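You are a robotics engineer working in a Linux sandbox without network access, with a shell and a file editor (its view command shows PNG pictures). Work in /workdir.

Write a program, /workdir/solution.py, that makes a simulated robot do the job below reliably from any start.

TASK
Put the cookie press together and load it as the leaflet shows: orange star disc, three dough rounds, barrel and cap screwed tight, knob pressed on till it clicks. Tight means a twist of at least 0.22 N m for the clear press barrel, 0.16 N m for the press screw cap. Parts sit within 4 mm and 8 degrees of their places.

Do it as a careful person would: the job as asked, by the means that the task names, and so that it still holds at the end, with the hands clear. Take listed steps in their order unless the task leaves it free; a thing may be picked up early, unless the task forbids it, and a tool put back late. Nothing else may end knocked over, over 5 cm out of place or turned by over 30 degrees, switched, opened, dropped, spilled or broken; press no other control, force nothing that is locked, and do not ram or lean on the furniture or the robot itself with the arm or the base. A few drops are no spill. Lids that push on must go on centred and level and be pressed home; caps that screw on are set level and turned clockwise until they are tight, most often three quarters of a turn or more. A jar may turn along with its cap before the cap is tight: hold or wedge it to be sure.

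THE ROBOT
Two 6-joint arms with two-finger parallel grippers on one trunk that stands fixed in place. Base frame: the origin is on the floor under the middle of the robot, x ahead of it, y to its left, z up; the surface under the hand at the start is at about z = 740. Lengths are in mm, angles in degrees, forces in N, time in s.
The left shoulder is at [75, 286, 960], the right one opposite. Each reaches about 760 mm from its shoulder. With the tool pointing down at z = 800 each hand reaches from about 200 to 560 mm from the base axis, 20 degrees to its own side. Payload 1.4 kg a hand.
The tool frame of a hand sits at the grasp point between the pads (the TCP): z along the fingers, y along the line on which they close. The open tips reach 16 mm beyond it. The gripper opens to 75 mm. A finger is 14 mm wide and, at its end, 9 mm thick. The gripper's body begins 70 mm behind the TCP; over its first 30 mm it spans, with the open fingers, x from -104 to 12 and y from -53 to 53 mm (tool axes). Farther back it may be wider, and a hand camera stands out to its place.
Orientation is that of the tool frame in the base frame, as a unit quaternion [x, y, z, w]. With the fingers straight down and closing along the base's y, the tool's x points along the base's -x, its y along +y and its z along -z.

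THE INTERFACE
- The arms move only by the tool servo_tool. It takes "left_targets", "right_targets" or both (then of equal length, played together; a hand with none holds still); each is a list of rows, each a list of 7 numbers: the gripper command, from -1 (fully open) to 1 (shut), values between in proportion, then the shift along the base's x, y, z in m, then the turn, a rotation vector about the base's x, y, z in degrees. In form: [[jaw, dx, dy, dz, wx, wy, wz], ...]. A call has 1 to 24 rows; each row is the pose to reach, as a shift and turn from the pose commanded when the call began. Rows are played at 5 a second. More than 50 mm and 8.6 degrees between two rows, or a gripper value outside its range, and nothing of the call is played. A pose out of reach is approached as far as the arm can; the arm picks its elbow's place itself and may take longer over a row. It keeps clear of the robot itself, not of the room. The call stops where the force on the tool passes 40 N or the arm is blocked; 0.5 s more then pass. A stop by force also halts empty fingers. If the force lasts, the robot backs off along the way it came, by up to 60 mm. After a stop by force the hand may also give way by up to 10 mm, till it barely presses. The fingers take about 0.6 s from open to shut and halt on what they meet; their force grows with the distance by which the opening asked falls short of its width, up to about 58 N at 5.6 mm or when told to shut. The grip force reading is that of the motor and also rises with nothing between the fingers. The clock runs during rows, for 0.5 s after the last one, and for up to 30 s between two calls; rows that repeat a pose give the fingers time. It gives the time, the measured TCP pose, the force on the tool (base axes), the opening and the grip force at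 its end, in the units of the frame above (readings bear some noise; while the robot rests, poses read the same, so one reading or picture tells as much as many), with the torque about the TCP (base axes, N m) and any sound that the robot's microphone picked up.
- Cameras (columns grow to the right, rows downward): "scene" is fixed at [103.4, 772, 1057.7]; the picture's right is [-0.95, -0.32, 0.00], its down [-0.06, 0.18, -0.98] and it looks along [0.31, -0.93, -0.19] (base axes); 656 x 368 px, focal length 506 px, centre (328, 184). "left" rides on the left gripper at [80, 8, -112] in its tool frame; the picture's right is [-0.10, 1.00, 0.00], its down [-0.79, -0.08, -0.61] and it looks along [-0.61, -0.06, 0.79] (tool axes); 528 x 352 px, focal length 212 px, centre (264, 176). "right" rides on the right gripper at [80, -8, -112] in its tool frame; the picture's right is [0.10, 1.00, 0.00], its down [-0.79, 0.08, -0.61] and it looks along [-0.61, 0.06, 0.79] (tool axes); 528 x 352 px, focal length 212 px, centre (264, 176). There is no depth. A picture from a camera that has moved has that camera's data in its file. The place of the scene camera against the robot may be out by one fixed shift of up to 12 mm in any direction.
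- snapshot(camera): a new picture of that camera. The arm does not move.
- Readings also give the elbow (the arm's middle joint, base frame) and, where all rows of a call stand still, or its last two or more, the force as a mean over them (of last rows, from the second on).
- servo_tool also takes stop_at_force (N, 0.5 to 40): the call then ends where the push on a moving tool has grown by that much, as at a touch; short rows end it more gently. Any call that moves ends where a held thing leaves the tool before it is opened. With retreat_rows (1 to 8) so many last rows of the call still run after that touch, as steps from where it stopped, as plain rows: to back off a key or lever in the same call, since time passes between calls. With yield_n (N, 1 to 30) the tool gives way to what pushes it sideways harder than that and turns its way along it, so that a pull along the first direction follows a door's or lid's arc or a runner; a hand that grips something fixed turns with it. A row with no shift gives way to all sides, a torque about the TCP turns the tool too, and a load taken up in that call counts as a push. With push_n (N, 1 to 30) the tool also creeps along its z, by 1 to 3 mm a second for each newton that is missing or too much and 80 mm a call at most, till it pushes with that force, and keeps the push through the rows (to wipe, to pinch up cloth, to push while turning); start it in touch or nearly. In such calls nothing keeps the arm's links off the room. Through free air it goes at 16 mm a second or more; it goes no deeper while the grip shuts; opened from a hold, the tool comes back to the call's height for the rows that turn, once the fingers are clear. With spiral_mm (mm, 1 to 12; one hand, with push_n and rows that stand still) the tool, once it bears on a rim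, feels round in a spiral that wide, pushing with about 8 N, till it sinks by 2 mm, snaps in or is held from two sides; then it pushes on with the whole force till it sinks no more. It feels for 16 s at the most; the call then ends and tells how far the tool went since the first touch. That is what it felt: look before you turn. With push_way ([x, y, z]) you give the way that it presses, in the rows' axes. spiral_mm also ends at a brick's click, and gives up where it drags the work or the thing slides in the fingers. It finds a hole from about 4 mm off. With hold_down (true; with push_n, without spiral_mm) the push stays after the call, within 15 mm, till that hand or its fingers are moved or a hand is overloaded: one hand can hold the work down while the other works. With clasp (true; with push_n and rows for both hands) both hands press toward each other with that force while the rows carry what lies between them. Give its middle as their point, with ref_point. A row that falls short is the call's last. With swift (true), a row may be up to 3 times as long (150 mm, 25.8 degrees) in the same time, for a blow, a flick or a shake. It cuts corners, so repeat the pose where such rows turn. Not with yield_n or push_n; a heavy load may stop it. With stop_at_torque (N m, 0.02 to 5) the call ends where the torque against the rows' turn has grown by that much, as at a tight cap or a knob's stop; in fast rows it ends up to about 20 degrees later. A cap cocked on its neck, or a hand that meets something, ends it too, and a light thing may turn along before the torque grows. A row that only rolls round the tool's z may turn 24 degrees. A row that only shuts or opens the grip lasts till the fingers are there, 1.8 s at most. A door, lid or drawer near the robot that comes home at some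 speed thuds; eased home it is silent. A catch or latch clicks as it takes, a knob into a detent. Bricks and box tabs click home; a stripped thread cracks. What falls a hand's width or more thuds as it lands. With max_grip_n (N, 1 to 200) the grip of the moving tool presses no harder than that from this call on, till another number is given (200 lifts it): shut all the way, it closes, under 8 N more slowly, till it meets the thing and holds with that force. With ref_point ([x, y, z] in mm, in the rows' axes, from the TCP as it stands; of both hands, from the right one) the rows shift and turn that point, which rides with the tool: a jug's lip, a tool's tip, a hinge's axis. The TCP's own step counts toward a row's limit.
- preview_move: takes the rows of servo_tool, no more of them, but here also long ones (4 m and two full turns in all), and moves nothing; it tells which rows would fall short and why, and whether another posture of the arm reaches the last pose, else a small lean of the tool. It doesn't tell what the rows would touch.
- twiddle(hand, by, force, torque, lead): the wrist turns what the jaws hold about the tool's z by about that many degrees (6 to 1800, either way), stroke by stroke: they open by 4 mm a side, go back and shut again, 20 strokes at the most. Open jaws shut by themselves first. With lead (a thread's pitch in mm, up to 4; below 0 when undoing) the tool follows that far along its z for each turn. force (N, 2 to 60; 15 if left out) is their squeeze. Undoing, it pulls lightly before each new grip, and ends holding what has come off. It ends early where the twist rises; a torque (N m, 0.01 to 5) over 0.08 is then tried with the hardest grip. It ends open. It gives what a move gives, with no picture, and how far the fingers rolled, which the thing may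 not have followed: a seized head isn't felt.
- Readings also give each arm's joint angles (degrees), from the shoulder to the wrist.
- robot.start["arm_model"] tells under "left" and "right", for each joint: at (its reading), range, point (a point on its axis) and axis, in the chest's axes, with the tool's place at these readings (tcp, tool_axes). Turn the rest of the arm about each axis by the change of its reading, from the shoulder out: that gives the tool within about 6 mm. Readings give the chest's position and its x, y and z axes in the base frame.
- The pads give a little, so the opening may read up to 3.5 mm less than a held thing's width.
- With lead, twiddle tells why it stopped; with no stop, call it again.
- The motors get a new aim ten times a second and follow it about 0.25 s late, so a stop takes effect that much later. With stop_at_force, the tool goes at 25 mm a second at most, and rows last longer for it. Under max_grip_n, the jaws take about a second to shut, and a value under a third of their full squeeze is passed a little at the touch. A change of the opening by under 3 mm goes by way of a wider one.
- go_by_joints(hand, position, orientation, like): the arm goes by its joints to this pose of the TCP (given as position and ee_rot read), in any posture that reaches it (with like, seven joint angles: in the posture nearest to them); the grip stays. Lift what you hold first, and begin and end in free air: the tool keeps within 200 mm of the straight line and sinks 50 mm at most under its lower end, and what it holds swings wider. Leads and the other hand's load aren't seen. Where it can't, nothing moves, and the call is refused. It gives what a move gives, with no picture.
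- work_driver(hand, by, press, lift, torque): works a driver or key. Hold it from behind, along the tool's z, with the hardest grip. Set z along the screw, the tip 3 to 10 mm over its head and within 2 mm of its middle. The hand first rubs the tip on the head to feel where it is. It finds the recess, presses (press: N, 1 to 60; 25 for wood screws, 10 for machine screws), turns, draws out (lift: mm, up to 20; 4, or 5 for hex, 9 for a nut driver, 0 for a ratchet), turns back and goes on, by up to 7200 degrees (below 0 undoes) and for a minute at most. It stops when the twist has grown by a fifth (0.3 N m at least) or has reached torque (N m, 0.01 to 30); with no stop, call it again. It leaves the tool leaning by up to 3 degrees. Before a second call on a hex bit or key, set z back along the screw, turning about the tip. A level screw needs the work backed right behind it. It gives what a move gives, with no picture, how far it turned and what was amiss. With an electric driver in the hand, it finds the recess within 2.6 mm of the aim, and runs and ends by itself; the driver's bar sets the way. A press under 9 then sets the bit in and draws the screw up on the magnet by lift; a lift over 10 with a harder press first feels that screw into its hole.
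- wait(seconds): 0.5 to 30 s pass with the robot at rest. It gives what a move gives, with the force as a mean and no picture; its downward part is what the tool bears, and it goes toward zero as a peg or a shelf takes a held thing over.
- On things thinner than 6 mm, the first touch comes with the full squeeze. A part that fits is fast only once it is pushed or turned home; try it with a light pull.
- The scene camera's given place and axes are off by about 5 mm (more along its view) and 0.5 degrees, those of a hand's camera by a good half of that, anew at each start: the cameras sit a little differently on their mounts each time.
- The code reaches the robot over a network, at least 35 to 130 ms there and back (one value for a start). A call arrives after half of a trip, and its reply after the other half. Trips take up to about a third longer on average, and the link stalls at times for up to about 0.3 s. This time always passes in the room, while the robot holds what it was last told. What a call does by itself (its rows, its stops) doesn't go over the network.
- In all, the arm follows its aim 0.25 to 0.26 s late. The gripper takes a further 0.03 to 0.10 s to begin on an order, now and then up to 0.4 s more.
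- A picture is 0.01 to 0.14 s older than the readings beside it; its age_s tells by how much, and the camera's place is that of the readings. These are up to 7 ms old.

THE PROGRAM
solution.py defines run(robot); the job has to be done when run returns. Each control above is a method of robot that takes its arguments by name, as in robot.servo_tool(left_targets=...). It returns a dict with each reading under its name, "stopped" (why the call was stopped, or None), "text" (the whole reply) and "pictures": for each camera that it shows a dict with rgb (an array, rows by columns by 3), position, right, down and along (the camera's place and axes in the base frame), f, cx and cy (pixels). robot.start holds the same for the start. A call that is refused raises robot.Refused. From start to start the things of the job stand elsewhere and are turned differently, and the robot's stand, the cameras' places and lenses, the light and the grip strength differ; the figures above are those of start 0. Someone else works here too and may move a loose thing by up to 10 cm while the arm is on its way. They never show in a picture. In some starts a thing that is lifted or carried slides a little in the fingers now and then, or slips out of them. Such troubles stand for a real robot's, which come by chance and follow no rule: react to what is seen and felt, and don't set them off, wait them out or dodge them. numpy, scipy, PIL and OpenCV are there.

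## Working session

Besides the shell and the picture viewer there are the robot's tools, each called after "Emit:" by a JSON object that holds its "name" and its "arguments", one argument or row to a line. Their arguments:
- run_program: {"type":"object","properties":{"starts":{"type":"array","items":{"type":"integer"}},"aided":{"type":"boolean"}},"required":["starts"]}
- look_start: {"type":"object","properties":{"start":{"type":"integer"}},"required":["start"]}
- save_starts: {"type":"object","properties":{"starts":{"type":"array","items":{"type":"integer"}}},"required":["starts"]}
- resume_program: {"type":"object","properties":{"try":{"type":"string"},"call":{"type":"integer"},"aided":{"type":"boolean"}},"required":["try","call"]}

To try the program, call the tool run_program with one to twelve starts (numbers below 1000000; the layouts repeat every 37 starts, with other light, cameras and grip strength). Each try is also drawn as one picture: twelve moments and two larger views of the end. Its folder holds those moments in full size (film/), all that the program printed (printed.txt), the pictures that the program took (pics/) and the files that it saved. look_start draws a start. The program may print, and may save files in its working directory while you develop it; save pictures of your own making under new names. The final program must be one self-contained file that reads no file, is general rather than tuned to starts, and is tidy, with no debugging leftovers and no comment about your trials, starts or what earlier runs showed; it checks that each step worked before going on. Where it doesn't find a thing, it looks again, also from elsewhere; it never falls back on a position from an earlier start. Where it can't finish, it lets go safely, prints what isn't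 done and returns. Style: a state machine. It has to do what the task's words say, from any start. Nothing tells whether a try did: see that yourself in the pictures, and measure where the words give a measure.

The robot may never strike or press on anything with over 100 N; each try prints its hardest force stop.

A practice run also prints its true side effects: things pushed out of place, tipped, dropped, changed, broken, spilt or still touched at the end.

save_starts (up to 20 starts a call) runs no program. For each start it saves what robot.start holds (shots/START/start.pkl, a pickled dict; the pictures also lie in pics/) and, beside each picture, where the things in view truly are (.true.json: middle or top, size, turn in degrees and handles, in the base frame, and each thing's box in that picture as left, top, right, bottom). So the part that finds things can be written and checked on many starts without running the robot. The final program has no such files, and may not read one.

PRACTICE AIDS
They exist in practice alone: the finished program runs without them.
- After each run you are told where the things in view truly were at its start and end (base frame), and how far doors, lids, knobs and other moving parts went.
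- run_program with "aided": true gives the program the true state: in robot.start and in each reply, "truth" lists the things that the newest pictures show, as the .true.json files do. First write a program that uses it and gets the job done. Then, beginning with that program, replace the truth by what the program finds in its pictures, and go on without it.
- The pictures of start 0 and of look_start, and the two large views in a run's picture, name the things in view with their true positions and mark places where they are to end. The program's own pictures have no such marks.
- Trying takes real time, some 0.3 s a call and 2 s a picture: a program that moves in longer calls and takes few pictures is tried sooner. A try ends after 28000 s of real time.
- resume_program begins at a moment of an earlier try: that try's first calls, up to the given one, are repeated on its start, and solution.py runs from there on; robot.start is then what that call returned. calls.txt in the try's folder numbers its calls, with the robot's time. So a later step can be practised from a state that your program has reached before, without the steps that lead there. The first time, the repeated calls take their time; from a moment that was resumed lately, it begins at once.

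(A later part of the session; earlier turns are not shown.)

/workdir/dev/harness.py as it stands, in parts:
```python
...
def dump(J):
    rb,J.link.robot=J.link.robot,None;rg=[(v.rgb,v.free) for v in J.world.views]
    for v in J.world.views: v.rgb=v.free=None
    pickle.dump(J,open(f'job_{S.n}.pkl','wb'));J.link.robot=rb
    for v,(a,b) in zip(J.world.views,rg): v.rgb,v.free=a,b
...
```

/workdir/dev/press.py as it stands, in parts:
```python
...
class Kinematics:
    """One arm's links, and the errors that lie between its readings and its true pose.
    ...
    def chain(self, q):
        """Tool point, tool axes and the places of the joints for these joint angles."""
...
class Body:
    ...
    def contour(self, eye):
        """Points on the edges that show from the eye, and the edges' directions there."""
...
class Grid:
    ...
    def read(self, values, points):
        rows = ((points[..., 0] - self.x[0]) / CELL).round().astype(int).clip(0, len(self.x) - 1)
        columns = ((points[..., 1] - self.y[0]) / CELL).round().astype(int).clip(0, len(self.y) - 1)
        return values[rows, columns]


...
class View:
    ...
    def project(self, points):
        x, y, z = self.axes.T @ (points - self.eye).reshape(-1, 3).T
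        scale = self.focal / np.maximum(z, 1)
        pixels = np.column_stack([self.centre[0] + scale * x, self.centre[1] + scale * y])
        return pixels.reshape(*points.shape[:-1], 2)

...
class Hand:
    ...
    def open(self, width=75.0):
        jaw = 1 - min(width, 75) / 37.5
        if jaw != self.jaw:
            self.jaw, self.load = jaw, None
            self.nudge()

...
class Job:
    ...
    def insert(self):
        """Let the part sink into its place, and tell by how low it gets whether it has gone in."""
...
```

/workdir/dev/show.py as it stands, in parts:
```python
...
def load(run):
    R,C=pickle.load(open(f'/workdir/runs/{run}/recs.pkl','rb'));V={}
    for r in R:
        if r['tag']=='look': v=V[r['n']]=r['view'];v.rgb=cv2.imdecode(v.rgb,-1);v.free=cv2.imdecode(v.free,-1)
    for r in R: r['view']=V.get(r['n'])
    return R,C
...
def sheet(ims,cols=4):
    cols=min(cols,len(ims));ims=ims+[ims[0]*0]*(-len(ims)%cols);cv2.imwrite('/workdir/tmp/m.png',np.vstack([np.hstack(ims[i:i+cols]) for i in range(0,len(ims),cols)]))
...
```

```bash
cd /workdir/dev; python3 - <<'E'
from show import *
import json,glob
np.set_printoptions(precision=1,suppress=True,linewidth=200)
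R,C=load('022_start7');ims=[]
for n in(72,82):
    r=[r for r in R if r['n']==n and r['tag']=='measure'][0];v=r['view'];im=v.rgb[...,::-1].copy()
    for b in r['others']+[r['body']]:
        for p in v.project(b.contour(v.eye)[0]).astype(int):
            if 0<=p[0]<528 and 0<=p[1]<352: im[p[1],p[0]]=(0,255,0)
    ims.append(im);print(n,v.told[0],v.eye,v.q)
sheet(ims,2)
for run in('022_start0','022_start1','022_start7'):
    R,C=load(run);o=[];V={r['n']:r['view'] for r in R if r['tag']=='look'}
    for (n,st,name,k,out),nx in zip(C,C[1:]):
        if name=='servo_tool' and nx[2]=='snapshot':
            v=V[nx[0]];h=v.name;K=Kinematics(1 if h=='left' else -1)
            o.append((round(float(np.linalg.norm(K.chain(v.q)[0]-out[h+'_position'])),1),nx[0]))
    print(run,np.median([a for a,_ in o]),sorted(o)[-12:])
E
```

```text
72 [425.6 140.5 975.9] [424.3 126.1 969.9] [25.6 65.4 27.7 81.2 89.7 -3.2]
82 [426.5 140.5 981.5] [425.5 125.9 976. ] [25.6 62.6 30.8 78.5 89.2 -3.5]
022_start0 0.4 [(0.8, 9), (0.8, 32), (0.8, 92), (0.8, 328), (0.8, 332), (0.8, 341), (0.8, 390), (0.9, 11), (1.0, 7), (1.1, 131), (1.1, 184), (1.2, 180)]
022_start1 0.6 [(1.0, 285), (1.0, 296), (1.0, 309), (1.1, 7), (1.1, 76), (1.2, 169), (1.2, 260), (1.2, 300), (1.3, 112), (1.4, 24), (1.6, 211), (1.7, 250)]
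022_start7 0.6 [(1.1, 194), (1.1, 371), (1.1, 375), (1.2, 22), (1.2, 122), (1.3, 124), (1.3, 185), (1.3, 347), (1.3, 358), (1.5, 379), (1.7, 79), (3.1, 189)]
```

View /workdir/tmp/m.png

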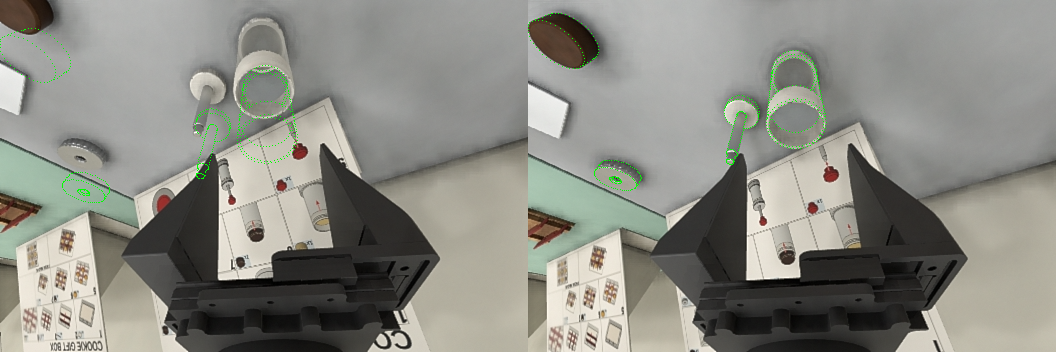

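```bash
cd /workdir; grep -n "12[4-9]\.\|130\." runs/022_start7/calls.txt | head; head -3 runs/022_start7/calls.txt; cat > solution.py <<'E'
import sys,pickle; sys.path.insert(0,'/workdir/dev')
import numpy as np
def run(robot):
    R,C=pickle.load(open('/workdir/runs/022_start7/recs.pkl','rb'));k=[c[3] for c in C if c[0]==71][0];T=np.array(k['left_targets']);out=[]
    def rec(tag,o):
        p=robot.snapshot(camera='left');q=p['pictures']['left'];out.append((tag,o['t'],o['left_joint angles'],q,p.get('truth')));return p
    def series(tag,o):
        for i in range(4): rec(tag,o)
        o=robot.wait(seconds=2);rec(tag+' rest',o)
    def back():
        B=np.vstack([T[::-1],T[:1]*[1,0,0,0,0,0,0]]);B[:,1:]-=T[-1,1:];return B
    series('out',robot.servo_tool(left_targets=T.tolist()))
    series('back',robot.servo_tool(left_targets=back().tolist()))
    P=np.vstack([T[:1]*[1,0,0,0,0,0,0]]*4+[T]+[T[-1:]]*4);S=np.array([P[i:i+5].mean(0) for i in range(len(P)-4)])
    series('smooth',robot.servo_tool(left_targets=S.tolist()))
    pickle.dump(out,open('out.pkl','wb'))
E
```

```text
68:68 124.6 s servo_tool
69:69 124.7 s snapshot
70:70 126.1 s servo_tool
71:71 129.2 s servo_tool
72:72 129.2 s snapshot
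73:73 130.9 s servo_tool
1 2.0 s servo_tool
2 3.6 s servo_tool
3 3.7 s snapshot
```

Emit:
{"name": "resume_program", "arguments": {
  "try": "022_start7",
  "call": 70,
  "aided": true
}}

```text
start 7: the program ran to its end; ended at 146 s after 21 calls; force stops 0; side effects: none; picture: runs/023_start7/film.png
truly, at the start (base frame, mm): press foot ring middle [542.0, -117.0, 752.0], turned -72.0 degrees; orange star disc middle [328.0, 76.0, 760.0], turned -58.0 degrees; cocoa dough round middle [272.0, -275.0, 756.0], turned 100.0 degrees; vanilla dough round middle [298.0, -196.0, 758.0], turned 29.0 degrees; cocoa dough round middle [363.0, -78.0, 752.0], turned -25.0 degrees; press plunger middle [508.0, 5.0, 785.0], turned 10.0 degrees; clear press barrel middle [503.0, 82.0, 787.0], turned -177.0 degrees; press screw cap middle [488.0, -241.0, 748.0], turned -7.0 degrees; red press knob middle [241.0, -114.0, 754.0], turned 34.0 degrees; pink cookie mailer right inner wall middle [300.0, 423.0, 741.0], turned to -0.0 degrees (shut 90.0, open 0.0); pink cookie mailer right wall top middle [300.0, 454.0, 741.0], turned to -0.0 degrees (shut 90.0, open 0.0); small white board middle [292.0, -220.0, 743.0], turned -78.0 degrees; pink cookie mailer right outer wall middle [300.0, 486.0, 741.0], turned to -0.0 degrees (shut 90.0, open 0.0); yellow carton middle [348.0, 314.0, 754.0], turned -95.0 degrees; brown carton middle [238.0, 314.0, 754.0], turned -86.0 degrees; pink cookie mailer right front ear middle [221.0, 497.0, 741.0], turned to -0.0 degrees (shut 90.0, open 0.0)
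truly, at the end (base frame, mm): cocoa dough round middle [272.0, -275.0, 756.0], turned 100.0 degrees; vanilla dough round middle [298.0, -196.0, 758.0], turned 29.0 degrees; cocoa dough round middle [363.0, -78.0, 752.0], turned -25.0 degrees; press plunger middle [508.0, 5.0, 785.0], turned 10.0 degrees; clear press barrel middle [503.0, 82.0, 787.0], turned -177.0 degrees; press screw cap middle [488.0, -241.0, 748.0], turned -7.0 degrees; red press knob middle [241.0, -114.0, 754.0], turned 34.0 degrees; wooden disc rest middle [328.0, 76.0, 749.0], turned -58.0 degrees; green carton middle [458.0, 314.0, 754.0], turned -87.0 degrees; yellow flower disc middle [261.0, 33.0, 760.0], turned -58.0 degrees; leaflet middle [699.0, -84.0, 873.0], turned -89.0 degrees; clear square lid middle [283.0, -472.0, 760.0], turned -90.0 degrees; small white board middle [292.0, -220.0, 743.0], turned -78.0 degrees; red divider strip middle [416.0, -577.0, 760.0], turned -90.0 degrees; red divider strip middle [449.0, -577.0, 760.0], turned -90.0 degrees; clear gift box middle [283.0, -672.0, 758.0], turned -90.0 degrees
truly, parts that move: pink cookie mailer right inner wall turns from 90 (shut) to 0 (open) degrees: -0 at the start, -0 to -0 on the way, -0 at the end; pink cookie mailer right wall top turns from 90 (shut) to 0 (open) degrees: -0 at the start, -0 to -0 on the way, -0 at the end; pink cookie mailer right outer wall turns from 90 (shut) to 0 (open) degrees: -0 at the start, -0 to -0 on the way, -0 at the end; pink cookie mailer right front ear turns from 90 (shut) to 0 (open) degrees: -0 at the start, -0 to -0 on the way, -0 at the end; pink cookie mailer right back ear turns from 90 (shut) to 0 (open) degrees: 0 at the start, 0 to 0 on the way, 0 at the end
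```

```bash
cd /workdir/dev; python3 - <<'E'
import pickle,cv2,numpy as np
O=pickle.load(open('/workdir/runs/023_start7/out.pkl','rb'))
print(open('/workdir/runs/023_start7/calls.txt').read().split('\n')[69:])
for i in range(0,15,5):
    ref=O[i+4][3]
    for tag,t,q,p,tr in O[i:i+5]:
        g=lambda im:cv2.cvtColor(im[:150],cv2.COLOR_RGB2GRAY).astype(np.float32)
        print(tag,t,q,np.round(np.array(p['position'])-ref['position'],1),p.get('age_s'),np.round(cv2.phaseCorrelate(g(ref['rgb']),g(p['rgb']))[0],1))
E
```

```text
['70 126.3 s servo_tool', '71 129.9 s servo_tool', '72 130.0 s snapshot', '73 130.1 s snapshot', '74 130.2 s snapshot', '75 130.3 s snapshot', '76 132.9 s wait', '77 133.0 s snapshot', '78 136.2 s servo_tool', '79 136.3 s snapshot', '80 136.4 s snapshot', '81 136.5 s snapshot', '82 136.6 s snapshot', '83 139.2 s wait', '84 139.2 s snapshot', '85 143.1 s servo_tool', '86 143.1 s snapshot', '87 143.2 s snapshot', '88 143.3 s snapshot', '89 143.4 s snapshot', '90 146.0 s wait', '91 146.1 s snapshot', '']
out 129.9 [25.7, 68.0, 0.0, 24.6, 83.6, 89.6, -3.1] [ -2.9   1.6 -15.5] 0.027 [0.1 0.2]
out 129.9 [25.7, 68.0, 0.0, 24.6, 83.6, 89.6, -3.1] [ -2.8   1.5 -12.2] 0.037 [ 0.1 -0.3]
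out 129.9 [25.7, 68.0, 0.0, 24.6, 83.6, 89.6, -3.1] [ -1.7   1.  -10.9] 0.028 [-0.6  0.5]
out 129.9 [25.7, 68.0, 0.0, 24.6, 83.6, 89.6, -3.1] [ -1.2   0.6 -10.4] 0.051 [-0.5  0.1]
out rest 132.9 [25.7, 63.6, 0.0, 27.5, 80.0, 89.5, -3.1] [0. 0. 0.] 0.052 [0. 0.]
back 136.2 [14.8, 31.3, 0.0, 102.1, 51.3, 89.9, -3.0] [0.2 0.2 0.2] 0.022 [-2.5 40. ]
back 136.2 [14.8, 31.3, 0.0, 102.1, 51.3, 89.9, -3.0] [-0.5  0.2 -0.1] 0.046 [-3.  37.6]
back 136.2 [14.8, 31.3, 0.0, 102.1, 51.3, 89.9, -3.0] [-2.   0.5 -0.4] 0.046 [-3.  35.6]
back 136.2 [14.8, 31.3, 0.0, 102.1, 51.3, 89.9, -3.0] [-2.2  0.5 -0.4] 0.037 [-2.5 31. ]
back rest 139.2 [14.9, 31.5, 0.0, 102.0, 51.1, 89.9, -3.0] [0. 0. 0.] 0.027 [0. 0.]
smooth 143.1 [25.7, 66.8, 0.0, 25.3, 82.6, 89.7, -3.1] [0.4 0.  1.2] 0.043 [-0.5  0.1]
smooth 143.1 [25.7, 66.8, 0.0, 25.3, 82.6, 89.7, -3.1] [0.5 0.  1.2] 0.033 [  0.1 -33.1]
smooth 143.1 [25.7, 66.8, 0.0, 25.3, 82.6, 89.7, -3.1] [0.5 0.  1.1] 0.044 [ 0.3 -0.5]
smooth 143.1 [25.7, 66.8, 0.0, 25.3, 82.6, 89.7, -3.1] [0.6 0.  1.1] 0.034 [-13.  -36.9]
smooth rest 146.0 [25.7, 66.7, 0.0, 25.7, 82.4, 89.7, -3.1] [0. 0. 0.] 0.025 [0. 0.]
```

```bash
cd /workdir; ls; wc -l src/*; cat dev/build.sh; cat solution.py | head -50
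```

```text
dev
pics
runs
shots
solution.py
src
start0
tmp
  143 src/a_geometry.py
  150 src/b_shapes.py
  245 src/c_vision.py
  177 src/d_world.py
  180 src/e_hands.py
  259 src/f_plan.py
  422 src/g_job.py
 1576 total
cd /workdir; cat src/[a-z]_*.py > dev/press.py
import sys,pickle; sys.path.insert(0,'/workdir/dev')
import numpy as np
def run(robot):
    R,C=pickle.load(open('/workdir/runs/022_start7/recs.pkl','rb'));k=[c[3] for c in C if c[0]==71][0];T=np.array(k['left_targets']);out=[]
    def rec(tag,o):
        p=robot.snapshot(camera='left');q=p['pictures']['left'];out.append((tag,o['t'],o['left_joint angles'],q,p.get('truth')));return p
    def series(tag,o):
        for i in range(4): rec(tag,o)
        o=robot.wait(seconds=2);rec(tag+' rest',o)
    def back():
        B=np.vstack([T[::-1],T[:1]*[1,0,0,0,0,0,0]]);B[:,1:]-=T[-1,1:];return B
    series('out',robot.servo_tool(left_targets=T.tolist()))
    series('back',robot.servo_tool(left_targets=back().tolist()))
    P=np.vstack([T[:1]*[1,0,0,0,0,0,0]]*4+[T]+[T[-1:]]*4);S=np.array([P[i:i+5].mean(0) for i in range(len(P)-4)])
    series('smooth',robot.servo_tool(left_targets=S.tolist()))
    pickle.dump(out,open('out.pkl','wb'))
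```

```bash
cd /workdir; cat src/a_geometry.py src/b_shapes.py
```

```text
"""Put the cookie press together and load it, with two arms and their hand cameras.

Lengths are in mm and angles in degrees. A pose is a point and a matrix whose columns are the
tool's axes. The arms' readings are somewhat off, so the program fits their errors to the parts
it sees, and lines each carried part up with the press in one and the same picture.
"""
import copy
import itertools
import math
from collections import Counter
from typing import NamedTuple

import cv2
import numpy as np
from scipy.spatial.transform import Rotation

TABLE = 740.0
AHEAD, LEFT, UP = np.eye(3)
DOWN = np.diag([-1.0, 1.0, -1.0])


class Trouble(Exception):
    """A step did not work out."""


# ---------------------------------------------------------------- geometry

def turn(vector):
    """The rotation matrix of a rotation vector."""
    x, y, z = (math.radians(v) for v in vector)
    angle = math.sqrt(x * x + y * y + z * z) + 1e-12
    cross = np.array([[0, -z, y], [z, 0, -x], [-y, x, 0]]) / angle
    return np.eye(3) + math.sin(angle) * cross + (1 - math.cos(angle)) * cross @ cross


def turn_of(matrix):
    return Rotation.from_matrix(matrix).as_rotvec(degrees=True)


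def attitude(yaw, pitch=0.0):
    """Tool axes with the fingers pitched from straight down toward the direction yaw."""
    return turn([0, 0, yaw]) @ turn([0, -pitch, 0]) @ DOWN


def bearing(vector):
    return math.degrees(math.atan2(vector[1], vector[0]))


def apart(a, b):
    """Distance as seen from above."""
    return math.hypot(a[0] - b[0], a[1] - b[1])


def about(axis, angle):
    """A rotation about x, y or z."""
    c, s = math.cos(math.radians(angle)), math.sin(math.radians(angle))
    rows = ([[1, 0, 0], [0, c, -s], [0, s, c]], [[c, 0, s], [0, 1, 0], [-s, 0, c]],
            [[c, -s, 0], [s, c, 0], [0, 0, 1]])
    return np.array(rows[axis])


class Kinematics:
    """One arm's links, and the errors that lie between its readings and its true pose.

    The errors are a shift and a lean of its base, six joint offsets and the sag of three joints.
    """

    LOW = np.array([-148.0, -88, 2, -88, 2, -118])
    HIGH = np.array([173.0, 118, 160, 88, 178, 118])
    UPPER, FORE, FORE_UP, WRIST, HAND, HAND_OUT = 264.0, 245.0, 60.0, 74.05, 166.3, 44.05
    USUAL = np.array([0.0] * 12 + [0.04, 0.05, 0.45])
    SPREAD = np.array([6, 6, 4, 0.6, 0.6, 0.1] + [0.8, 1, 1, 1.5, 1.5, 1.5] + [0.04, 0.12, 0.25])

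    def __init__(self, side):
        self.side = side
        self.base = np.array([60.0, 300.0 * side, 960.0])
        self.errors = self.USUAL.copy()

    def chain(self, q):
        """Tool point, tool axes and the places of the joints for these joint angles."""
        s = self.side
        plane = about(2, -s * q[0])
        shoulder = self.base + plane[:, 0] * 20
        elbow = shoulder + plane @ about(1, q[1])[:, 2] * self.UPPER
        fore = plane @ about(1, q[1] + q[2] - 90)
        wrist = elbow + fore @ [self.FORE, 0, self.FORE_UP]
        link = fore @ about(1, q[3])
        knuckle = wrist + link[:, 0] * self.WRIST
        axes = (link @ about(2, s * (q[4] - 90)) @ about(0, -s * q[5]))[:, ::-1] * [-1, 1, 1]
        tcp = knuckle + axes @ [self.HAND_OUT, 0, self.HAND]
        return tcp, axes, (shoulder, elbow, wrist, knuckle)

    def joints(self, tcp, axes):
        """The inverse of chain; None out of reach."""
        s = self.side
        knuckle = tcp - axes @ [self.HAND_OUT, 0, self.HAND] - self.base
        heading = bearing(knuckle)
        local = about(2, -heading) @ axes
        swing = math.degrees(math.asin(max(-1, min(1, local[1, 2]))))
        pitch = math.atan2(-local[2, 2], local[0, 2])
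        out = math.hypot(knuckle[0], knuckle[1]) - 20 - self.WRIST * math.cos(pitch)
        up = knuckle[2] + self.WRIST * math.sin(pitch)
        span, fore = math.hypot(out, up), math.hypot(self.FORE, self.FORE_UP)
        if not 60 < span < self.UPPER + fore:
            return None
        lift = math.acos((self.UPPER**2 + span**2 - fore**2) / (2 * self.UPPER * span))
        upper = math.atan2(out, up) - lift
        lower = math.atan2(self.FORE_UP, self.FORE) - math.atan2(
            up - self.UPPER * math.cos(upper), out - self.UPPER * math.sin(upper))
        rest = (about(1, math.degrees(pitch)) @ about(2, swing)).T @ local[:, 1]
        return np.array([-s * heading, math.degrees(upper), math.degrees(lower - upper) + 90,
                         math.degrees(pitch - lower), 90 + s * swing, -s * bearing(rest[1:])])

    def true_pose(self, q, errors=None):
        errors = self.errors if errors is None else errors
        _, axes, (shoulder, elbow, wrist, knuckle) = self.chain(q)
        weights = [(14.0, (shoulder + elbow) / 2), (10.0, (elbow + wrist) / 2),
                   (6.0, knuckle), (9.0, knuckle + axes[:, 2] * 75)]
        outward = (shoulder - self.base) / 20
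        bent = q + errors[6:12]
        for k, joint in enumerate((shoulder, elbow, wrist)):
            moment = sum(weight * (at - joint) for weight, at in weights[k:]) @ outward / 1000
            bent[k + 1] += errors[12 + k] * moment
        tcp, axes, _ = self.chain(bent)
        lean = turn(errors[3:6])
        return self.base + errors[:3] + lean @ (tcp - self.base), lean @ axes

    def solve(self, tcp, axes, rounds=3):
        """The joint readings at which the tool truly has this pose; None out of reach."""
        aim, aim_axes = tcp, axes
        for _ in range(rounds):
            q = self.joints(aim, aim_axes)
            if q is None:
                return None
            got, got_axes = self.true_pose(q)
            aim, aim_axes = aim + tcp - got, axes @ got_axes.T @ aim_axes
        return self.joints(aim, aim_axes)

    def slack(self, q):
        """How far the joints are from their limits."""
        return -90.0 if q is None else float(min((q - self.LOW).min(), (self.HIGH - q).min()))


# ---------------------------------------------------------------- the parts

class Shape:
    """A body of revolution, with heights counted from its foot.

    solids are tubes (inner radius, outer radius, from, to), rims the circles (radius, height)
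    that show as edges, and walls the see-through tubes.
    """

    def __init__(self, solids, rims, walls=()):
        self.solids, self.rims, self.walls = list(solids), list(rims), list(walls)
        self.radius = max(tube[1] for tube in self.solids)
        self.height = max(tube[3] for tube in self.solids)

    def stacked(self, other, height):
        def raised(tubes):
            return [(a, b, low + height, high + height) for a, b, low, high in tubes]
        return Shape(self.solids + raised(other.solids),
                     self.rims + [(r, z + height) for r, z in other.rims],
                     self.walls + raised(other.walls))


class Body:
    """A shape at a place."""

    def __init__(self, shape, foot, axes=np.eye(3)):
        self.shape, self.foot, self.axes = shape, np.array(foot, float), axes

    @property
    def middle(self):
        return self.foot + self.axes[:, 2] * self.shape.height / 2

    @property
    def tilt(self):
        return math.degrees(math.acos(min(1, self.axes[2, 2])))

    def moved(self, twist):
        """Shifted by the twist's first half and turned about the middle by its second."""
        rotation = turn(twist[3:])
        foot = self.middle + twist[:3] + rotation @ (self.foot - self.middle)
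        return Body(self.shape, foot, rotation @ self.axes)

    def placed(self, origin, axes):
        """This body, given in a frame at that pose, in the frame around it."""
        return Body(self.shape, origin + axes @ self.foot, axes @ self.axes)

    def within(self, origin, axes):
        return Body(self.shape, (self.foot - origin) @ axes, axes.T @ self.axes)

    def circle(self, radius, height, count):
        angles = np.arange(count) * 2 * np.pi / count
        outward = np.column_stack([np.cos(angles), np.sin(angles), 0 * angles])
        return self.foot + (radius * outward + height * UP) @ self.axes.T

    def columns(self):
        """Upright cylinders (x, y, radius, top) that enclose the body."""
        lean = math.sin(math.radians(self.tilt))
        points = [(self.foot + height * self.axes[:, 2], radius)
                  for _, radius, low, high in self.shape.solids for height in (low, high)[lean < 0.1:]]
        return [(x, y, radius, z + radius * lean) for (x, y, z), radius in points]

    def hides(self, points, eye):
        start = (points - self.foot) @ self.axes
        ray = (eye - self.foot) @ self.axes - start + 1e-6
        nearest = -(start * ray)[:, :2].sum(1) / (ray[:, :2] ** 2).sum(1)
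        hidden = np.zeros(len(points), bool)
        for inner, outer, low, high in self.shape.solids:
            ends = np.sort((np.array([[low + 1], [high - 1]]) - start[:, 2]) / ray[:, 2], 0).clip(0, 1)
            along = np.vstack([ends, nearest.clip(*ends)])
            off = np.linalg.norm(start[:, :2] + along[..., None] * ray[:, :2], axis=2)
            hidden |= (ends[1] > ends[0]) & (off[2] < outer - 1) & (off[:2].max(0) > inner + 1)
        return hidden

    def contour(self, eye):
        """Points on the edges that show from the eye, and the edges' directions there."""
        axis, points, tangents = self.axes[:, 2], [], []
        for radius, height in self.shape.rims:
            circle = self.circle(radius, height, int(16 + 1.4 * radius))
            points.append(circle)
            tangents.append(np.cross(axis, circle - self.foot) / radius)
        x, y, _ = (eye - self.foot) @ self.axes
        for _, radius, low, high in self.shape.solids + self.shape.walls:
            if high - low > 8 and math.hypot(x, y) > 2 * radius:
                heights = np.arange(low + 2.5, high - 2, 3.5)[:, None]
                for side in (-1, 1):
                    angle = math.atan2(y, x) + side * math.acos(radius / math.hypot(x, y))
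                    offset = self.axes @ [radius * math.cos(angle), radius * math.sin(angle), 0]
                    points.append(self.foot + offset + heights * axis)
                    tangents.append(0 * heights + axis)
        points, tangents = np.vstack(points), np.vstack(tangents)
        shows = ~self.hides(points, eye)
        return points[shows], tangents[shows]


def _kind(name, d): return next((k for k in VIVID + PLAIN if k.name == name), None) or (lambda k: (k.__dict__.update(d), k)[1])(Kind.__new__(Kind))  # DEV
class Kind:
    """A sort of part and how it looks.

    marks are the level circles by which it is first spotted. Its colour, taken on the circle
    patch if it has one, is log(red / green), log(green / blue) and log brightness, all against
    the table's. It stands this high above the table, give or take the doubt.
    """

    def __init__(self, name, shape, marks, patch=None, colour=(0, 0, 0), shade=0.3, stands=0.0, doubt=0.2):
        self.name, self.shape, self.marks, self.patch = name, shape, marks, patch
        self.colour = np.float32(colour)
        self.spread = np.float32([*(0.06 + 0.25 * np.abs(colour[:2])), shade])
        self.level, self.doubt = TABLE + stands, doubt

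    def __reduce__(self): return (_kind, (self.name, self.__dict__))  # DEV

    def likeness(self, colours):
        off = (colours - self.colour) ** 2 @ self.spread**-2
        return 1 / (1 + (off / 6) ** 2)

    def topped(self, part, height):
        """The kind that this one becomes with a part put in at that height."""
        radius, z = part.marks[0]
        marks = [(radius, z + height), RING.marks[1]] if part in (BARREL, CAP) else self.marks
        return Kind("press", self.shape.stacked(part.shape, height), marks)


DISC_SHAPE = Shape([(0, 23.5, 0, 5)], [(23.5, 4.4), (23.5, 0.4)])
DISC, BLUE, YELLOW = (
    Kind(name, DISC_SHAPE, [(23.5, 4.4)], (20, 5), colour, stands=18, doubt=0.4)
    for name, colour in (("orange disc", (0.56, 0.7, 0.33)), ("blue disc", (-0.4, -0.47, 0)),
                         ("yellow disc", (0.15, 1.05, 0.32))))
COCOA, VANILLA = (
    Kind(name, Shape([(0, r + 0.3, 0, 24)], [(r, 23.5), (r, 0.5)]), [(r, 23.5)], (12, 24), colour,
         stands=2, doubt=4)
    for name, r, colour in (("cocoa round", 19.2, (0.31, 0.28, -0.67)), ("vanilla round", 19.55, (0.1, 0.28, 0.32))))
KNOB = Kind("knob", Shape([(0, 11, 0, 14), (0, 18, 14, 24), (0, 14, 24, 28)],
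                          [(11, 0.3), (17.6, 14), (17.7, 24), (13.7, 28)]),
            [(17.7, 24)], (10, 28), (1.03, 0.11, 0.18))
CAP = Kind("cap", Shape([(6, 29, 0, 16)], [(28.5, 15.7), (29, 0.3), (8, 17), (6, 14.5)]),
           [(28.5, 15.7), (7, 16)], (18, 17), (0.02, 0.04, 0), shade=0.5)
RING = Kind("ring", Shape([(24.7, 29, 0, 23), (20, 26, 0, 8)],
                          [(26.2, 24), (24.7, 22), (28.5, 23.3), (29, 0), (20, 7.7)]),
            [(25.5, 23), (28.5, 23.3)], (24, 24), (0, 0, -0.1), shade=0.6)
PLUNGER = Kind("plunger", Shape([(0, 20.5, 0, 10), (0, 5.5, 10, 78), (0, 4, 78, 90)],
                                [(20.4, 9.6), (20.4, 0.3), (5.5, 10), (5.5, 77.7), (3.7, 89.5)]),
               [(20.4, 9.6)], (14, 10), (0.02, 0.04, 0.28), shade=0.15)
BARREL = Kind("barrel", Shape([(21.3, 24, 0, 13), (21.3, 24, 75, 95)],
                              [(21.6, 94.7), (23.7, 94.7), (23.8, 75), (21.3, 75), (21.2, 13),
                               (24, 13), (24, 1)], [(21.3, 24, 13, 75)]),
              [(22.5, 94.7), (21.2, 13)], (22.6, 95), (0.01, 0.03, 0.2))
VIVID = (DISC, BLUE, YELLOW, KNOB)
PLAIN = (COCOA, COCOA, VANILLA, CAP, RING, PLUNGER, BARREL)
```

```bash
cd /workdir; cat src/c_vision.py src/d_world.py
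```

```text
# ---------------------------------------------------------------- pictures

CELL = 2.5

# Tool x, distance outward from the pad, and tool z, along a finger's edges as its camera sees them.
FINGER_EDGES = ([(7.16, 1.94, 14), (8.27, 6.19, -15.04), (9.83, 19.56, -51.12), (13.19, 18.1, -58)],
                [(-7.93, 0, 13), (-36.9, 0, -30)])
FINGER_CORNERS = np.array([(7, 0, 16), (7, 3, 16), (-8, 0, 16), (-8, 3, 16), (10, 21, -51),
                           (-62, 0, -58), (13, 0, -58), (13, 21, -58)], float)
PALM_CORNERS = np.array(list(itertools.product((-60, 14), (-56, 56), (-58, -104))), float)


def on_finger(points, side, width):
    return (np.array(points, float) + [0, width / 2, 0]) * [1, side, 1]


def edge_field(image, scale=1):
    """Edge strength from 0 to 1, as a vector at twice the angle of the edge's normal."""
    image = cv2.resize(image.astype(np.float32), None, fx=scale, fy=scale, interpolation=cv2.INTER_CUBIC)
    image = cv2.GaussianBlur(image, (0, 0), 0.55 * scale)
    gx, gy = (cv2.Sobel(image, -1, k, 1 - k, scale=scale / 8) for k in (1, 0))
    xx, yy, xy = (cv2.transform(a, np.full((1, 3), 1 / 3)) for a in (gx * gx, gy * gy, gx * gy))
    size = np.sqrt(xx + yy) + 1e-3
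    norm = size * (cv2.dilate(size, np.ones((2 * scale + 1,) * 2)) + 4)
    return np.dstack([(xx - yy) / norm, 2 * xy / norm])


def sample(image, pixels):
    pixels = np.asarray(pixels, np.float32) - 0.5
    return cv2.remap(image, pixels, None, cv2.INTER_LINEAR)


def disk(radius):
    reach = int(radius / CELL)
    x, y = np.mgrid[-reach:reach + 1, -reach:reach + 1]
    return (np.hypot(x, y) <= radius / CELL).astype(np.uint8)


def annulus(radius):
    """Weights on a circle in the grid, and twice the angle round it."""
    reach = int(radius / CELL) + 2
    y, x = np.mgrid[-reach:reach + 1, -reach:reach + 1]
    weights = np.exp(-((np.hypot(x, y) - radius / CELL) / 0.7) ** 2)
    return np.float32(weights / weights.sum()), np.float32(2 * np.arctan2(y, x))


class Grid:
    """Cells on the table, all over the work area or only round a point; rows run along x."""

    def __init__(self, around=(0, 0), reach=1000):
        self.x = np.arange(max(150, around[0] - reach), min(860, around[0] + reach), CELL, np.float32)
        self.y = np.arange(max(-400, around[1] - reach), min(440, around[1] + reach), CELL, np.float32)

    def distance_from(self, point):
        return np.sqrt((self.x[:, None] - float(point[0])) ** 2 + (self.y - float(point[1])) ** 2)

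    def peak(self, values):
        """The cell with the highest value, and its place on the table."""
        row, column = np.unravel_index(values.argmax(), values.shape)
        return (row, column), np.array([self.x[row], self.y[column], TABLE], float)

    def read(self, values, points):
        rows = ((points[..., 0] - self.x[0]) / CELL).round().astype(int).clip(0, len(self.x) - 1)
        columns = ((points[..., 1] - self.y[0]) / CELL).round().astype(int).clip(0, len(self.y) - 1)
        return values[rows, columns]


def shifts(*pairs):
    """Twists that shift along each direction by its span."""
    return np.array([[*(span * np.asarray(way)), 0, 0, 0] for way, span in pairs])


def leans(*pairs):
    return np.roll(shifts(*pairs), 3, axis=1)


def camera_pose(picture):
    return np.array(picture["position"]), np.column_stack([picture[k] for k in ("right", "down", "along")])


class View:
    """A picture of a hand camera, and where it was taken from."""

    def __init__(self, hand, picture):
        self.hand, self.rgb, self.width = hand, picture["rgb"], hand.width
        self.focal, self.centre = picture["f"], np.array([picture["cx"], picture["cy"]])
        self.told, self.load, self.white, self.sightings = camera_pose(picture), hand.load, None, []
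        self.locate()
        self.slopes = np.column_stack([self.shift_by(error) for error in np.eye(len(hand.arm.errors))])
        self.free = np.ones(self.rgb.shape[:2], np.uint8)
        for corners in [PALM_CORNERS] + [on_finger(FINGER_CORNERS, s, self.width) for s in (-1, 1)]:
            pixels = self.project(self.tcp + corners @ self.tool.T)
            cv2.fillConvexPoly(self.free, cv2.convexHull(pixels.astype(np.int32)), 0)
        self.free = cv2.erode(self.free, np.ones((9, 9)))

    def locate(self):
        """Work out the camera's true pose by what is known of the arm's errors."""
        point, axes = self.hand.told_mount
        tool = self.told[1] @ axes.T
        self.q = self.hand.arm.joints(self.told[0] - tool @ point, tool)
        self.tcp, self.tool = self.hand.arm.true_pose(self.q)
        self.eye, self.axes = self.tcp + self.tool @ self.hand.eye, self.tool @ axes

    def shift_by(self, error):
        """How the camera shifts and turns with an error of the arm."""
        tcp, tool = self.hand.arm.true_pose(self.q, self.hand.arm.errors + 0.1 * error)
        return 10 * np.append(tcp + tool @ self.hand.eye - self.eye, turn_of(tool @ self.tool.T))

    def project(self, points):
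        x, y, z = self.axes.T @ (points - self.eye).reshape(-1, 3).T
        scale = self.focal / np.maximum(z, 1)
        pixels = np.column_stack([self.centre[0] + scale * x, self.centre[1] + scale * y])
        return pixels.reshape(*points.shape[:-1], 2)

    def shows(self, points, past_fingers=False):
        """Which points lie in the picture and are not behind the gripper or its load."""
        pixels = self.project(points)
        free = np.ones_like(self.free) if past_fingers else self.free
        shown = sample(free, pixels[None])[0] > 0
        if self.load is not None and not past_fingers:
            shown &= ~self.load.placed(self.tcp, self.tool).hides(points, self.eye)
        return shown

    def table_colour(self):
        """The median colour of the middle of the table; None if little of it shows."""
        points = np.array(list(itertools.product(range(350, 610, 8), range(-240, 240, 8), [TABLE])))
        points = points[self.shows(points)]
        if len(points) > 100:
            return np.median(sample(self.rgb, self.project(points)[None])[0], axis=0)
        return None

    def balance(self):
        """Take the table's colour for white, at this picture's brightness."""
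        colour, white = self.table_colour(), self.hand.white
        self.white = white if colour is None else white * np.clip(colour[1] / white[1], 0.8, 1.25)

    def tint(self, colours):
        logs = np.log((colours + np.float32(8)) / np.float32(self.white + 8))
        red, green, blue = np.moveaxis(logs, -1, 0)
        return np.stack([red - green, green - blue, np.maximum(np.maximum(red, green), blue)], -1)

    def likeness(self, kind, body, past_fingers=False):
        """How well the colour on this body agrees with that of its kind, from 0 to 1."""
        if kind.patch is None:
            return 1.0
        points = body.circle(*kind.patch, 24)
        points = points[self.shows(points, past_fingers) & ~body.hides(points, self.eye)]
        if len(points) < 6:
            return 0.0
        colours = sample(self.rgb, self.project(points)[None])[0]
        return float(kind.likeness(self.tint(np.median(colours, axis=0))))

    def overhead(self, grid, height):
        """The level at this height as if seen from above, and what shows of it."""
        corner = np.array([grid.x[0], grid.y[0], height]) - self.eye
        lens = np.array([[self.focal, 0, self.centre[0] - 0.5], [0, self.focal, self.centre[1] - 0.5], UP])
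        warp = lens @ self.axes.T @ np.column_stack([CELL * LEFT, CELL * AHEAD, corner])
        image, shown = (cv2.warpPerspective(source, warp, (len(grid.y), len(grid.x)),
                                            flags=cv2.WARP_INVERSE_MAP | cv2.INTER_LINEAR)
                        for source in (self.rgb, self.free))
        rows, columns = np.ogrid[:len(grid.x), :len(grid.y)]
        shown[warp[2, 0] * columns + warp[2, 1] * rows < -warp[2, 2]] = 0
        return image, cv2.erode(shown, np.ones((3, 3))).astype(np.float32)

    def nearness(self, grid):
        """A weight that falls off for cells far from the camera."""
        return np.minimum(1, 300**2 / (grid.distance_from(self.eye) ** 2 + float(self.eye[2] - TABLE) ** 2))

    def evidence(self, kind, level, grid):
        """A map of how much each place looks like a part of this kind, and a map of its weight."""
        score, weight, colour = 1.0, 1.0, 1.0
        for radius, height in kind.marks:
            image, shown = self.overhead(grid, level + height)
            field = edge_field(image) * shown[..., None]
            ring, angle = annulus(radius)
            share = cv2.filter2D(shown, -1, ring)
            found = (cv2.filter2D(field[..., 0], -1, ring * np.cos(angle))
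                     + cv2.filter2D(field[..., 1], -1, ring * np.sin(angle)))
            score = score * cv2.dilate(found.clip(0) / np.maximum(share, 0.7), np.ones((2, 2)))
            weight = (share > 0.7) * np.float32(weight)
        if kind.patch:
            image, _ = self.overhead(grid, level + kind.patch[1])
            colour = cv2.filter2D(kind.likeness(self.tint(image)), -1, annulus(kind.patch[0])[0])
        return score ** (1 / len(kind.marks)) * colour * weight, weight * self.nearness(grid)

    def align(self, points, tangents, motions, masked=True):
        """How much of each motion, from -1 to 1, lays these edge points best on the picture's edges.

        Also gives the mean edge strength found.
        """
        pixels = self.project(points)
        way = self.project(points + 0.1 * tangents) - pixels
        angle = 2 * np.arctan2(way[:, 1], way[:, 0])
        normals = -np.column_stack([np.cos(angle), np.sin(angle)]) / len(points)
        reach = np.array([np.abs(self.project(points + m) - pixels).max() for m in motions])
        low = np.maximum(pixels.min(0) - reach.sum() - 6, 0).astype(int)
        high = (pixels.max(0) + reach.sum() + 6).astype(int)
        crop = np.s_[low[1]:high[1], low[0]:high[0]]
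        field = edge_field(self.rgb[crop], 2)
        if masked:
            field *= self.free[crop].repeat(2, 0).repeat(2, 1)[..., None]

        def scores(amounts):
            moved = np.float32(points) + np.tensordot(np.float32(amounts), np.float32(motions), 1)
            return np.tensordot(sample(field, (self.project(moved) - low) * 2), normals, 2)

        counts = np.ceil(reach / max(0.9, (np.prod(2 * reach + 1) / 10000) ** (1 / len(reach))))
        grid = np.array(list(itertools.product(*(np.linspace(-1, 1, 2 * int(n) + 1) for n in counts))))
        best = grid[np.argmax(scores(grid) - 0.02 * (grid**2).sum(1))]
        around = np.array(list(itertools.product((0, -1, 1), repeat=len(motions)))) / counts
        for step in np.repeat([0.6, 0.3, 0.15, 0.07], 3):
            found = scores(best + step * around)
            best = best + step * around[found.argmax()]
        return best, float(found.max())

    def fit(self, body, twists, others=(), held=False):
        """Move a body, by up to these twists, till it matches the picture.

        Gives the moved body and its mean edge strength, which is 0 if too little of it shows.
        """
        for scale in (1, 0.2):
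            points, tangents = body.contour(self.eye)
            shown = self.shows(points, held)
            for other in others:
                shown &= ~other.hides(points, self.eye)
            if shown.mean() < (0.3 if self.load else 0.6) or shown.sum() < 30:
                return body, 0.0
            points, tangents = points[shown], tangents[shown]
            motions = [t[:3] + np.cross(np.radians(t[3:]), points - body.middle) for t in twists * scale]
            amounts, score = self.align(points, tangents, np.array(motions), not held)
            body = body.moved(amounts @ twists * scale)
        return body, score

    def finger_offset(self):
        """How far the fingers appear from where they are expected, in tool axes."""
        points, tangents = [], []
        for side, edge in itertools.product((-1, 1), FINGER_EDGES):
            corners = on_finger(edge, side, self.width) @ self.tool.T + self.tcp
            for a, b in zip(corners, corners[1:]):
                points += list(np.linspace(a, b, int(np.linalg.norm(b - a) / 2.5) + 2)[1:-1])
                tangents += [(b - a) / np.linalg.norm(b - a)] * (len(points) - len(tangents))
        motions = 8 * self.tool.T[:, None] * np.ones((len(points), 1))
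        return 8 * self.align(np.array(points), np.array(tangents), motions, masked=False)[0]


# ---------------------------------------------------------------- what stands where

class Thing:
    """A part, the level on which it should stand, and how far that is in doubt."""

    def __init__(self, kind, body):
        self.kind, self.body = kind, body
        self.level, self.doubt = kind.level, kind.doubt


def level_shifts(span):
    return shifts((AHEAD, span), (LEFT, span))


def cheapest(entries):
    return min(entries, key=lambda entry: entry[0])


class World:
    """The things on the table, fitted together with the arms' errors to all pictures."""

    SURE = 0.25

    def __init__(self, arms):
        self.arms, self.things, self.views = arms, [], []

    def others(self, thing):
        return [other.body for other in self.things if other is not thing]

    @staticmethod
    def match(view, kind, body, span, others=()):
        """The body fitted to a picture, and how surely it is a part of that kind."""
        body, strength = view.fit(body, level_shifts(span), others)
        return body, strength and strength * view.likeness(kind, body)

    def sight(self, view):
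        """Note where in a picture the things show that are still at their places."""
        view.sightings = []
        for thing in self.things:
            body, quality = self.match(view, thing.kind, thing.body, 4, self.others(thing))
            if quality > self.SURE:
                view.sightings.append((thing, view.project(body.middle), body.shape.height / 2))

    def learn(self, view):
        """Mend the arms' errors and the things' places by one more picture."""
        self.sight(view)
        self.views.append(view)
        self.adjust()

    def unpin(self, thing):
        """Part a thing that moves from the pictures of its old place."""
        former = copy.copy(thing)
        for view in self.views:
            view.sightings = [(former if seen is thing else seen, *rest) for seen, *rest in view.sightings]

    def measure(self, view, thing):
        """Put a thing's place right by a picture from close by; False if it isn't about there."""
        body, quality = self.match(view, thing.kind, thing.body, 7, self.others(thing))
        if quality < self.SURE:
            return False
        if apart(body.foot, thing.body.foot) > 4:
            self.unpin(thing)
        thing.body = body
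        return True

    def trace(self, thing, views, reach=1000):
        """Find again a thing that was moved; False if these pictures don't show it."""
        grid = Grid(thing.body.foot, reach)
        levels = np.arange(TABLE, thing.kind.level + 1, 9)
        quality, bodies = max((self.search(thing.kind, level, views, grid, 3, thing) for level in levels),
                              key=lambda found: found[0])
        if quality < self.SURE or not bodies:
            return False
        self.unpin(thing)
        thing.body = Body(thing.kind.shape, np.median([body.foot for body in bodies.values()], axis=0))
        thing.level = thing.body.foot[2]
        return True

    def search(self, kind, level, views, grid, slack, itself=None):
        """The likeliest place of a part: how sure it is, and its body in each view that shows it."""
        maps = [view.evidence(kind, level, grid) for view in views]
        total = sum(cv2.dilate(score, disk(slack)) * weight for score, weight in maps)
        total /= sum(weight for _, weight in maps) + 0.3
        for other in self.others(itself):
            total[grid.distance_from(other.foot) < other.shape.radius + kind.shape.radius - 6] = 0
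        best = 0.0, {}
        for _ in range(4):
            cell, place = grid.peak(total)
            if total[cell] <= 0.05 + best[0] / 2:
                break
            away = grid.distance_from(place)
            bodies, merit, count = {}, 0.0, 0.3
            for view, (score, weight) in zip(views, maps):
                if weight[cell] > 0:
                    foot = grid.peak((score + 1) * (away <= slack + CELL))[1] + (level - TABLE) * UP
                    body, quality = self.match(view, kind, Body(kind.shape, foot), 4, self.others(itself))
                    merit, count = merit + quality * weight[cell], count + (quality > 0) * weight[cell]
                    if quality > self.SURE:
                        bodies[view] = body
            best = max(best, (merit / count, bodies), key=lambda found: found[0])
            total[away < 25 + slack] = 0
        return best

    def find(self, kind, slack):
        """Search all pictures for a part and enter it among the things, if it shows."""
        quality, bodies = self.search(kind, kind.level, self.views, Grid(), slack)
        if quality > 0.8 * self.SURE and bodies:
            thing = Thing(kind, Body(kind.shape, np.median([body.foot for body in bodies.values()], axis=0)))
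            self.things.append(thing)
            for view, body in bodies.items():
                view.sightings.append((thing, view.project(body.middle), body.shape.height / 2))

    def adjust(self, tolerances=(2.0, 2.0)):
        """Least squares for the arms' errors and the things' places; misfits past the tolerance count less."""
        views = [view for view in self.views if view.sightings]
        things = list(dict.fromkeys(s[0] for view in views for s in view.sightings))
        size = len(Kinematics.USUAL)
        first = {owner: size * k for k, owner in enumerate(self.arms)}
        first.update({thing: size * len(self.arms) + 3 * k for k, thing in enumerate(things)})
        for tolerance in tolerances:
            weights = np.concatenate([arm.SPREAD for arm in self.arms]
                                     + [[100, 100, thing.doubt] for thing in things]) ** -2.0
            wanted = np.concatenate([arm.USUAL - arm.errors for arm in self.arms]
                                    + [(thing.level - thing.body.foot[2]) * UP for thing in things])
            normal, pull = np.diag(weights), weights * wanted
            for view in views:
                slopes, misses, spread = self.linearise(view, first, len(pull), tolerance)
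                weighted = np.linalg.solve(spread, slopes)
                normal += slopes.T @ weighted
                pull += misses @ weighted
            step = np.linalg.solve(normal, pull)
            for arm in self.arms:
                arm.errors = arm.errors + step[first[arm]:][:size]
            for thing in things:
                thing.body = thing.body.moved(np.append(step[first[thing]:][:3], np.zeros(3)))
            for view in self.views:
                view.locate()

    @staticmethod
    def linearise(view, first, size, tolerance):
        """A picture's misfits, their slopes against the unknowns, and their covariance."""
        slopes = np.zeros((2 * len(view.sightings), size))
        by_pose, misses, noise = [], [], []
        for k, (thing, pixel, height) in enumerate(view.sightings):
            point = thing.body.foot + height * UP
            x, y, z = (point - view.eye) @ view.axes
            by_point = view.focal / z * np.array([[1, 0, -x / z], [0, 1, -y / z]]) @ view.axes.T
            slopes[2 * k:2 * k + 2, first[thing]:first[thing] + 3] = by_point
            by_pose.append(np.hstack([-by_point, np.radians(np.cross(by_point, point - view.eye))]))
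            miss = pixel - view.project(point)
            blur = math.hypot(0.3, (0.2 + 0.2 * thing.doubt) * view.focal / z)
            misses += list(miss)
            noise += [blur**2 * (1 + miss @ miss / tolerance**2) ** 2] * 2
        by_pose, start = np.vstack(by_pose), first[view.hand.arm]
        slopes[:, start:start + view.slopes.shape[1]] = by_pose @ view.slopes
        wobble = by_pose * np.repeat([0.4, 0.1], 3)
        return slopes, np.array(misses), np.diag(noise) + wobble @ wobble.T

    def missing(self):
        return list((Counter(VIVID + PLAIN) - Counter(thing.kind for thing in self.things)).elements())

    def take_stock(self):
        """Fit the arms' errors to the vivid parts, then find the others by the mended poses."""
        self.things = []
        for view in self.views:
            view.sightings = []
        for kind in VIVID:
            self.find(kind, 30)
        self.adjust((100, 30, 10, 5, 3))
        for kind in self.missing():
            self.find(kind, 5)
            self.adjust((5,))
        for view in self.views:
            self.sight(view)
        self.adjust()
```

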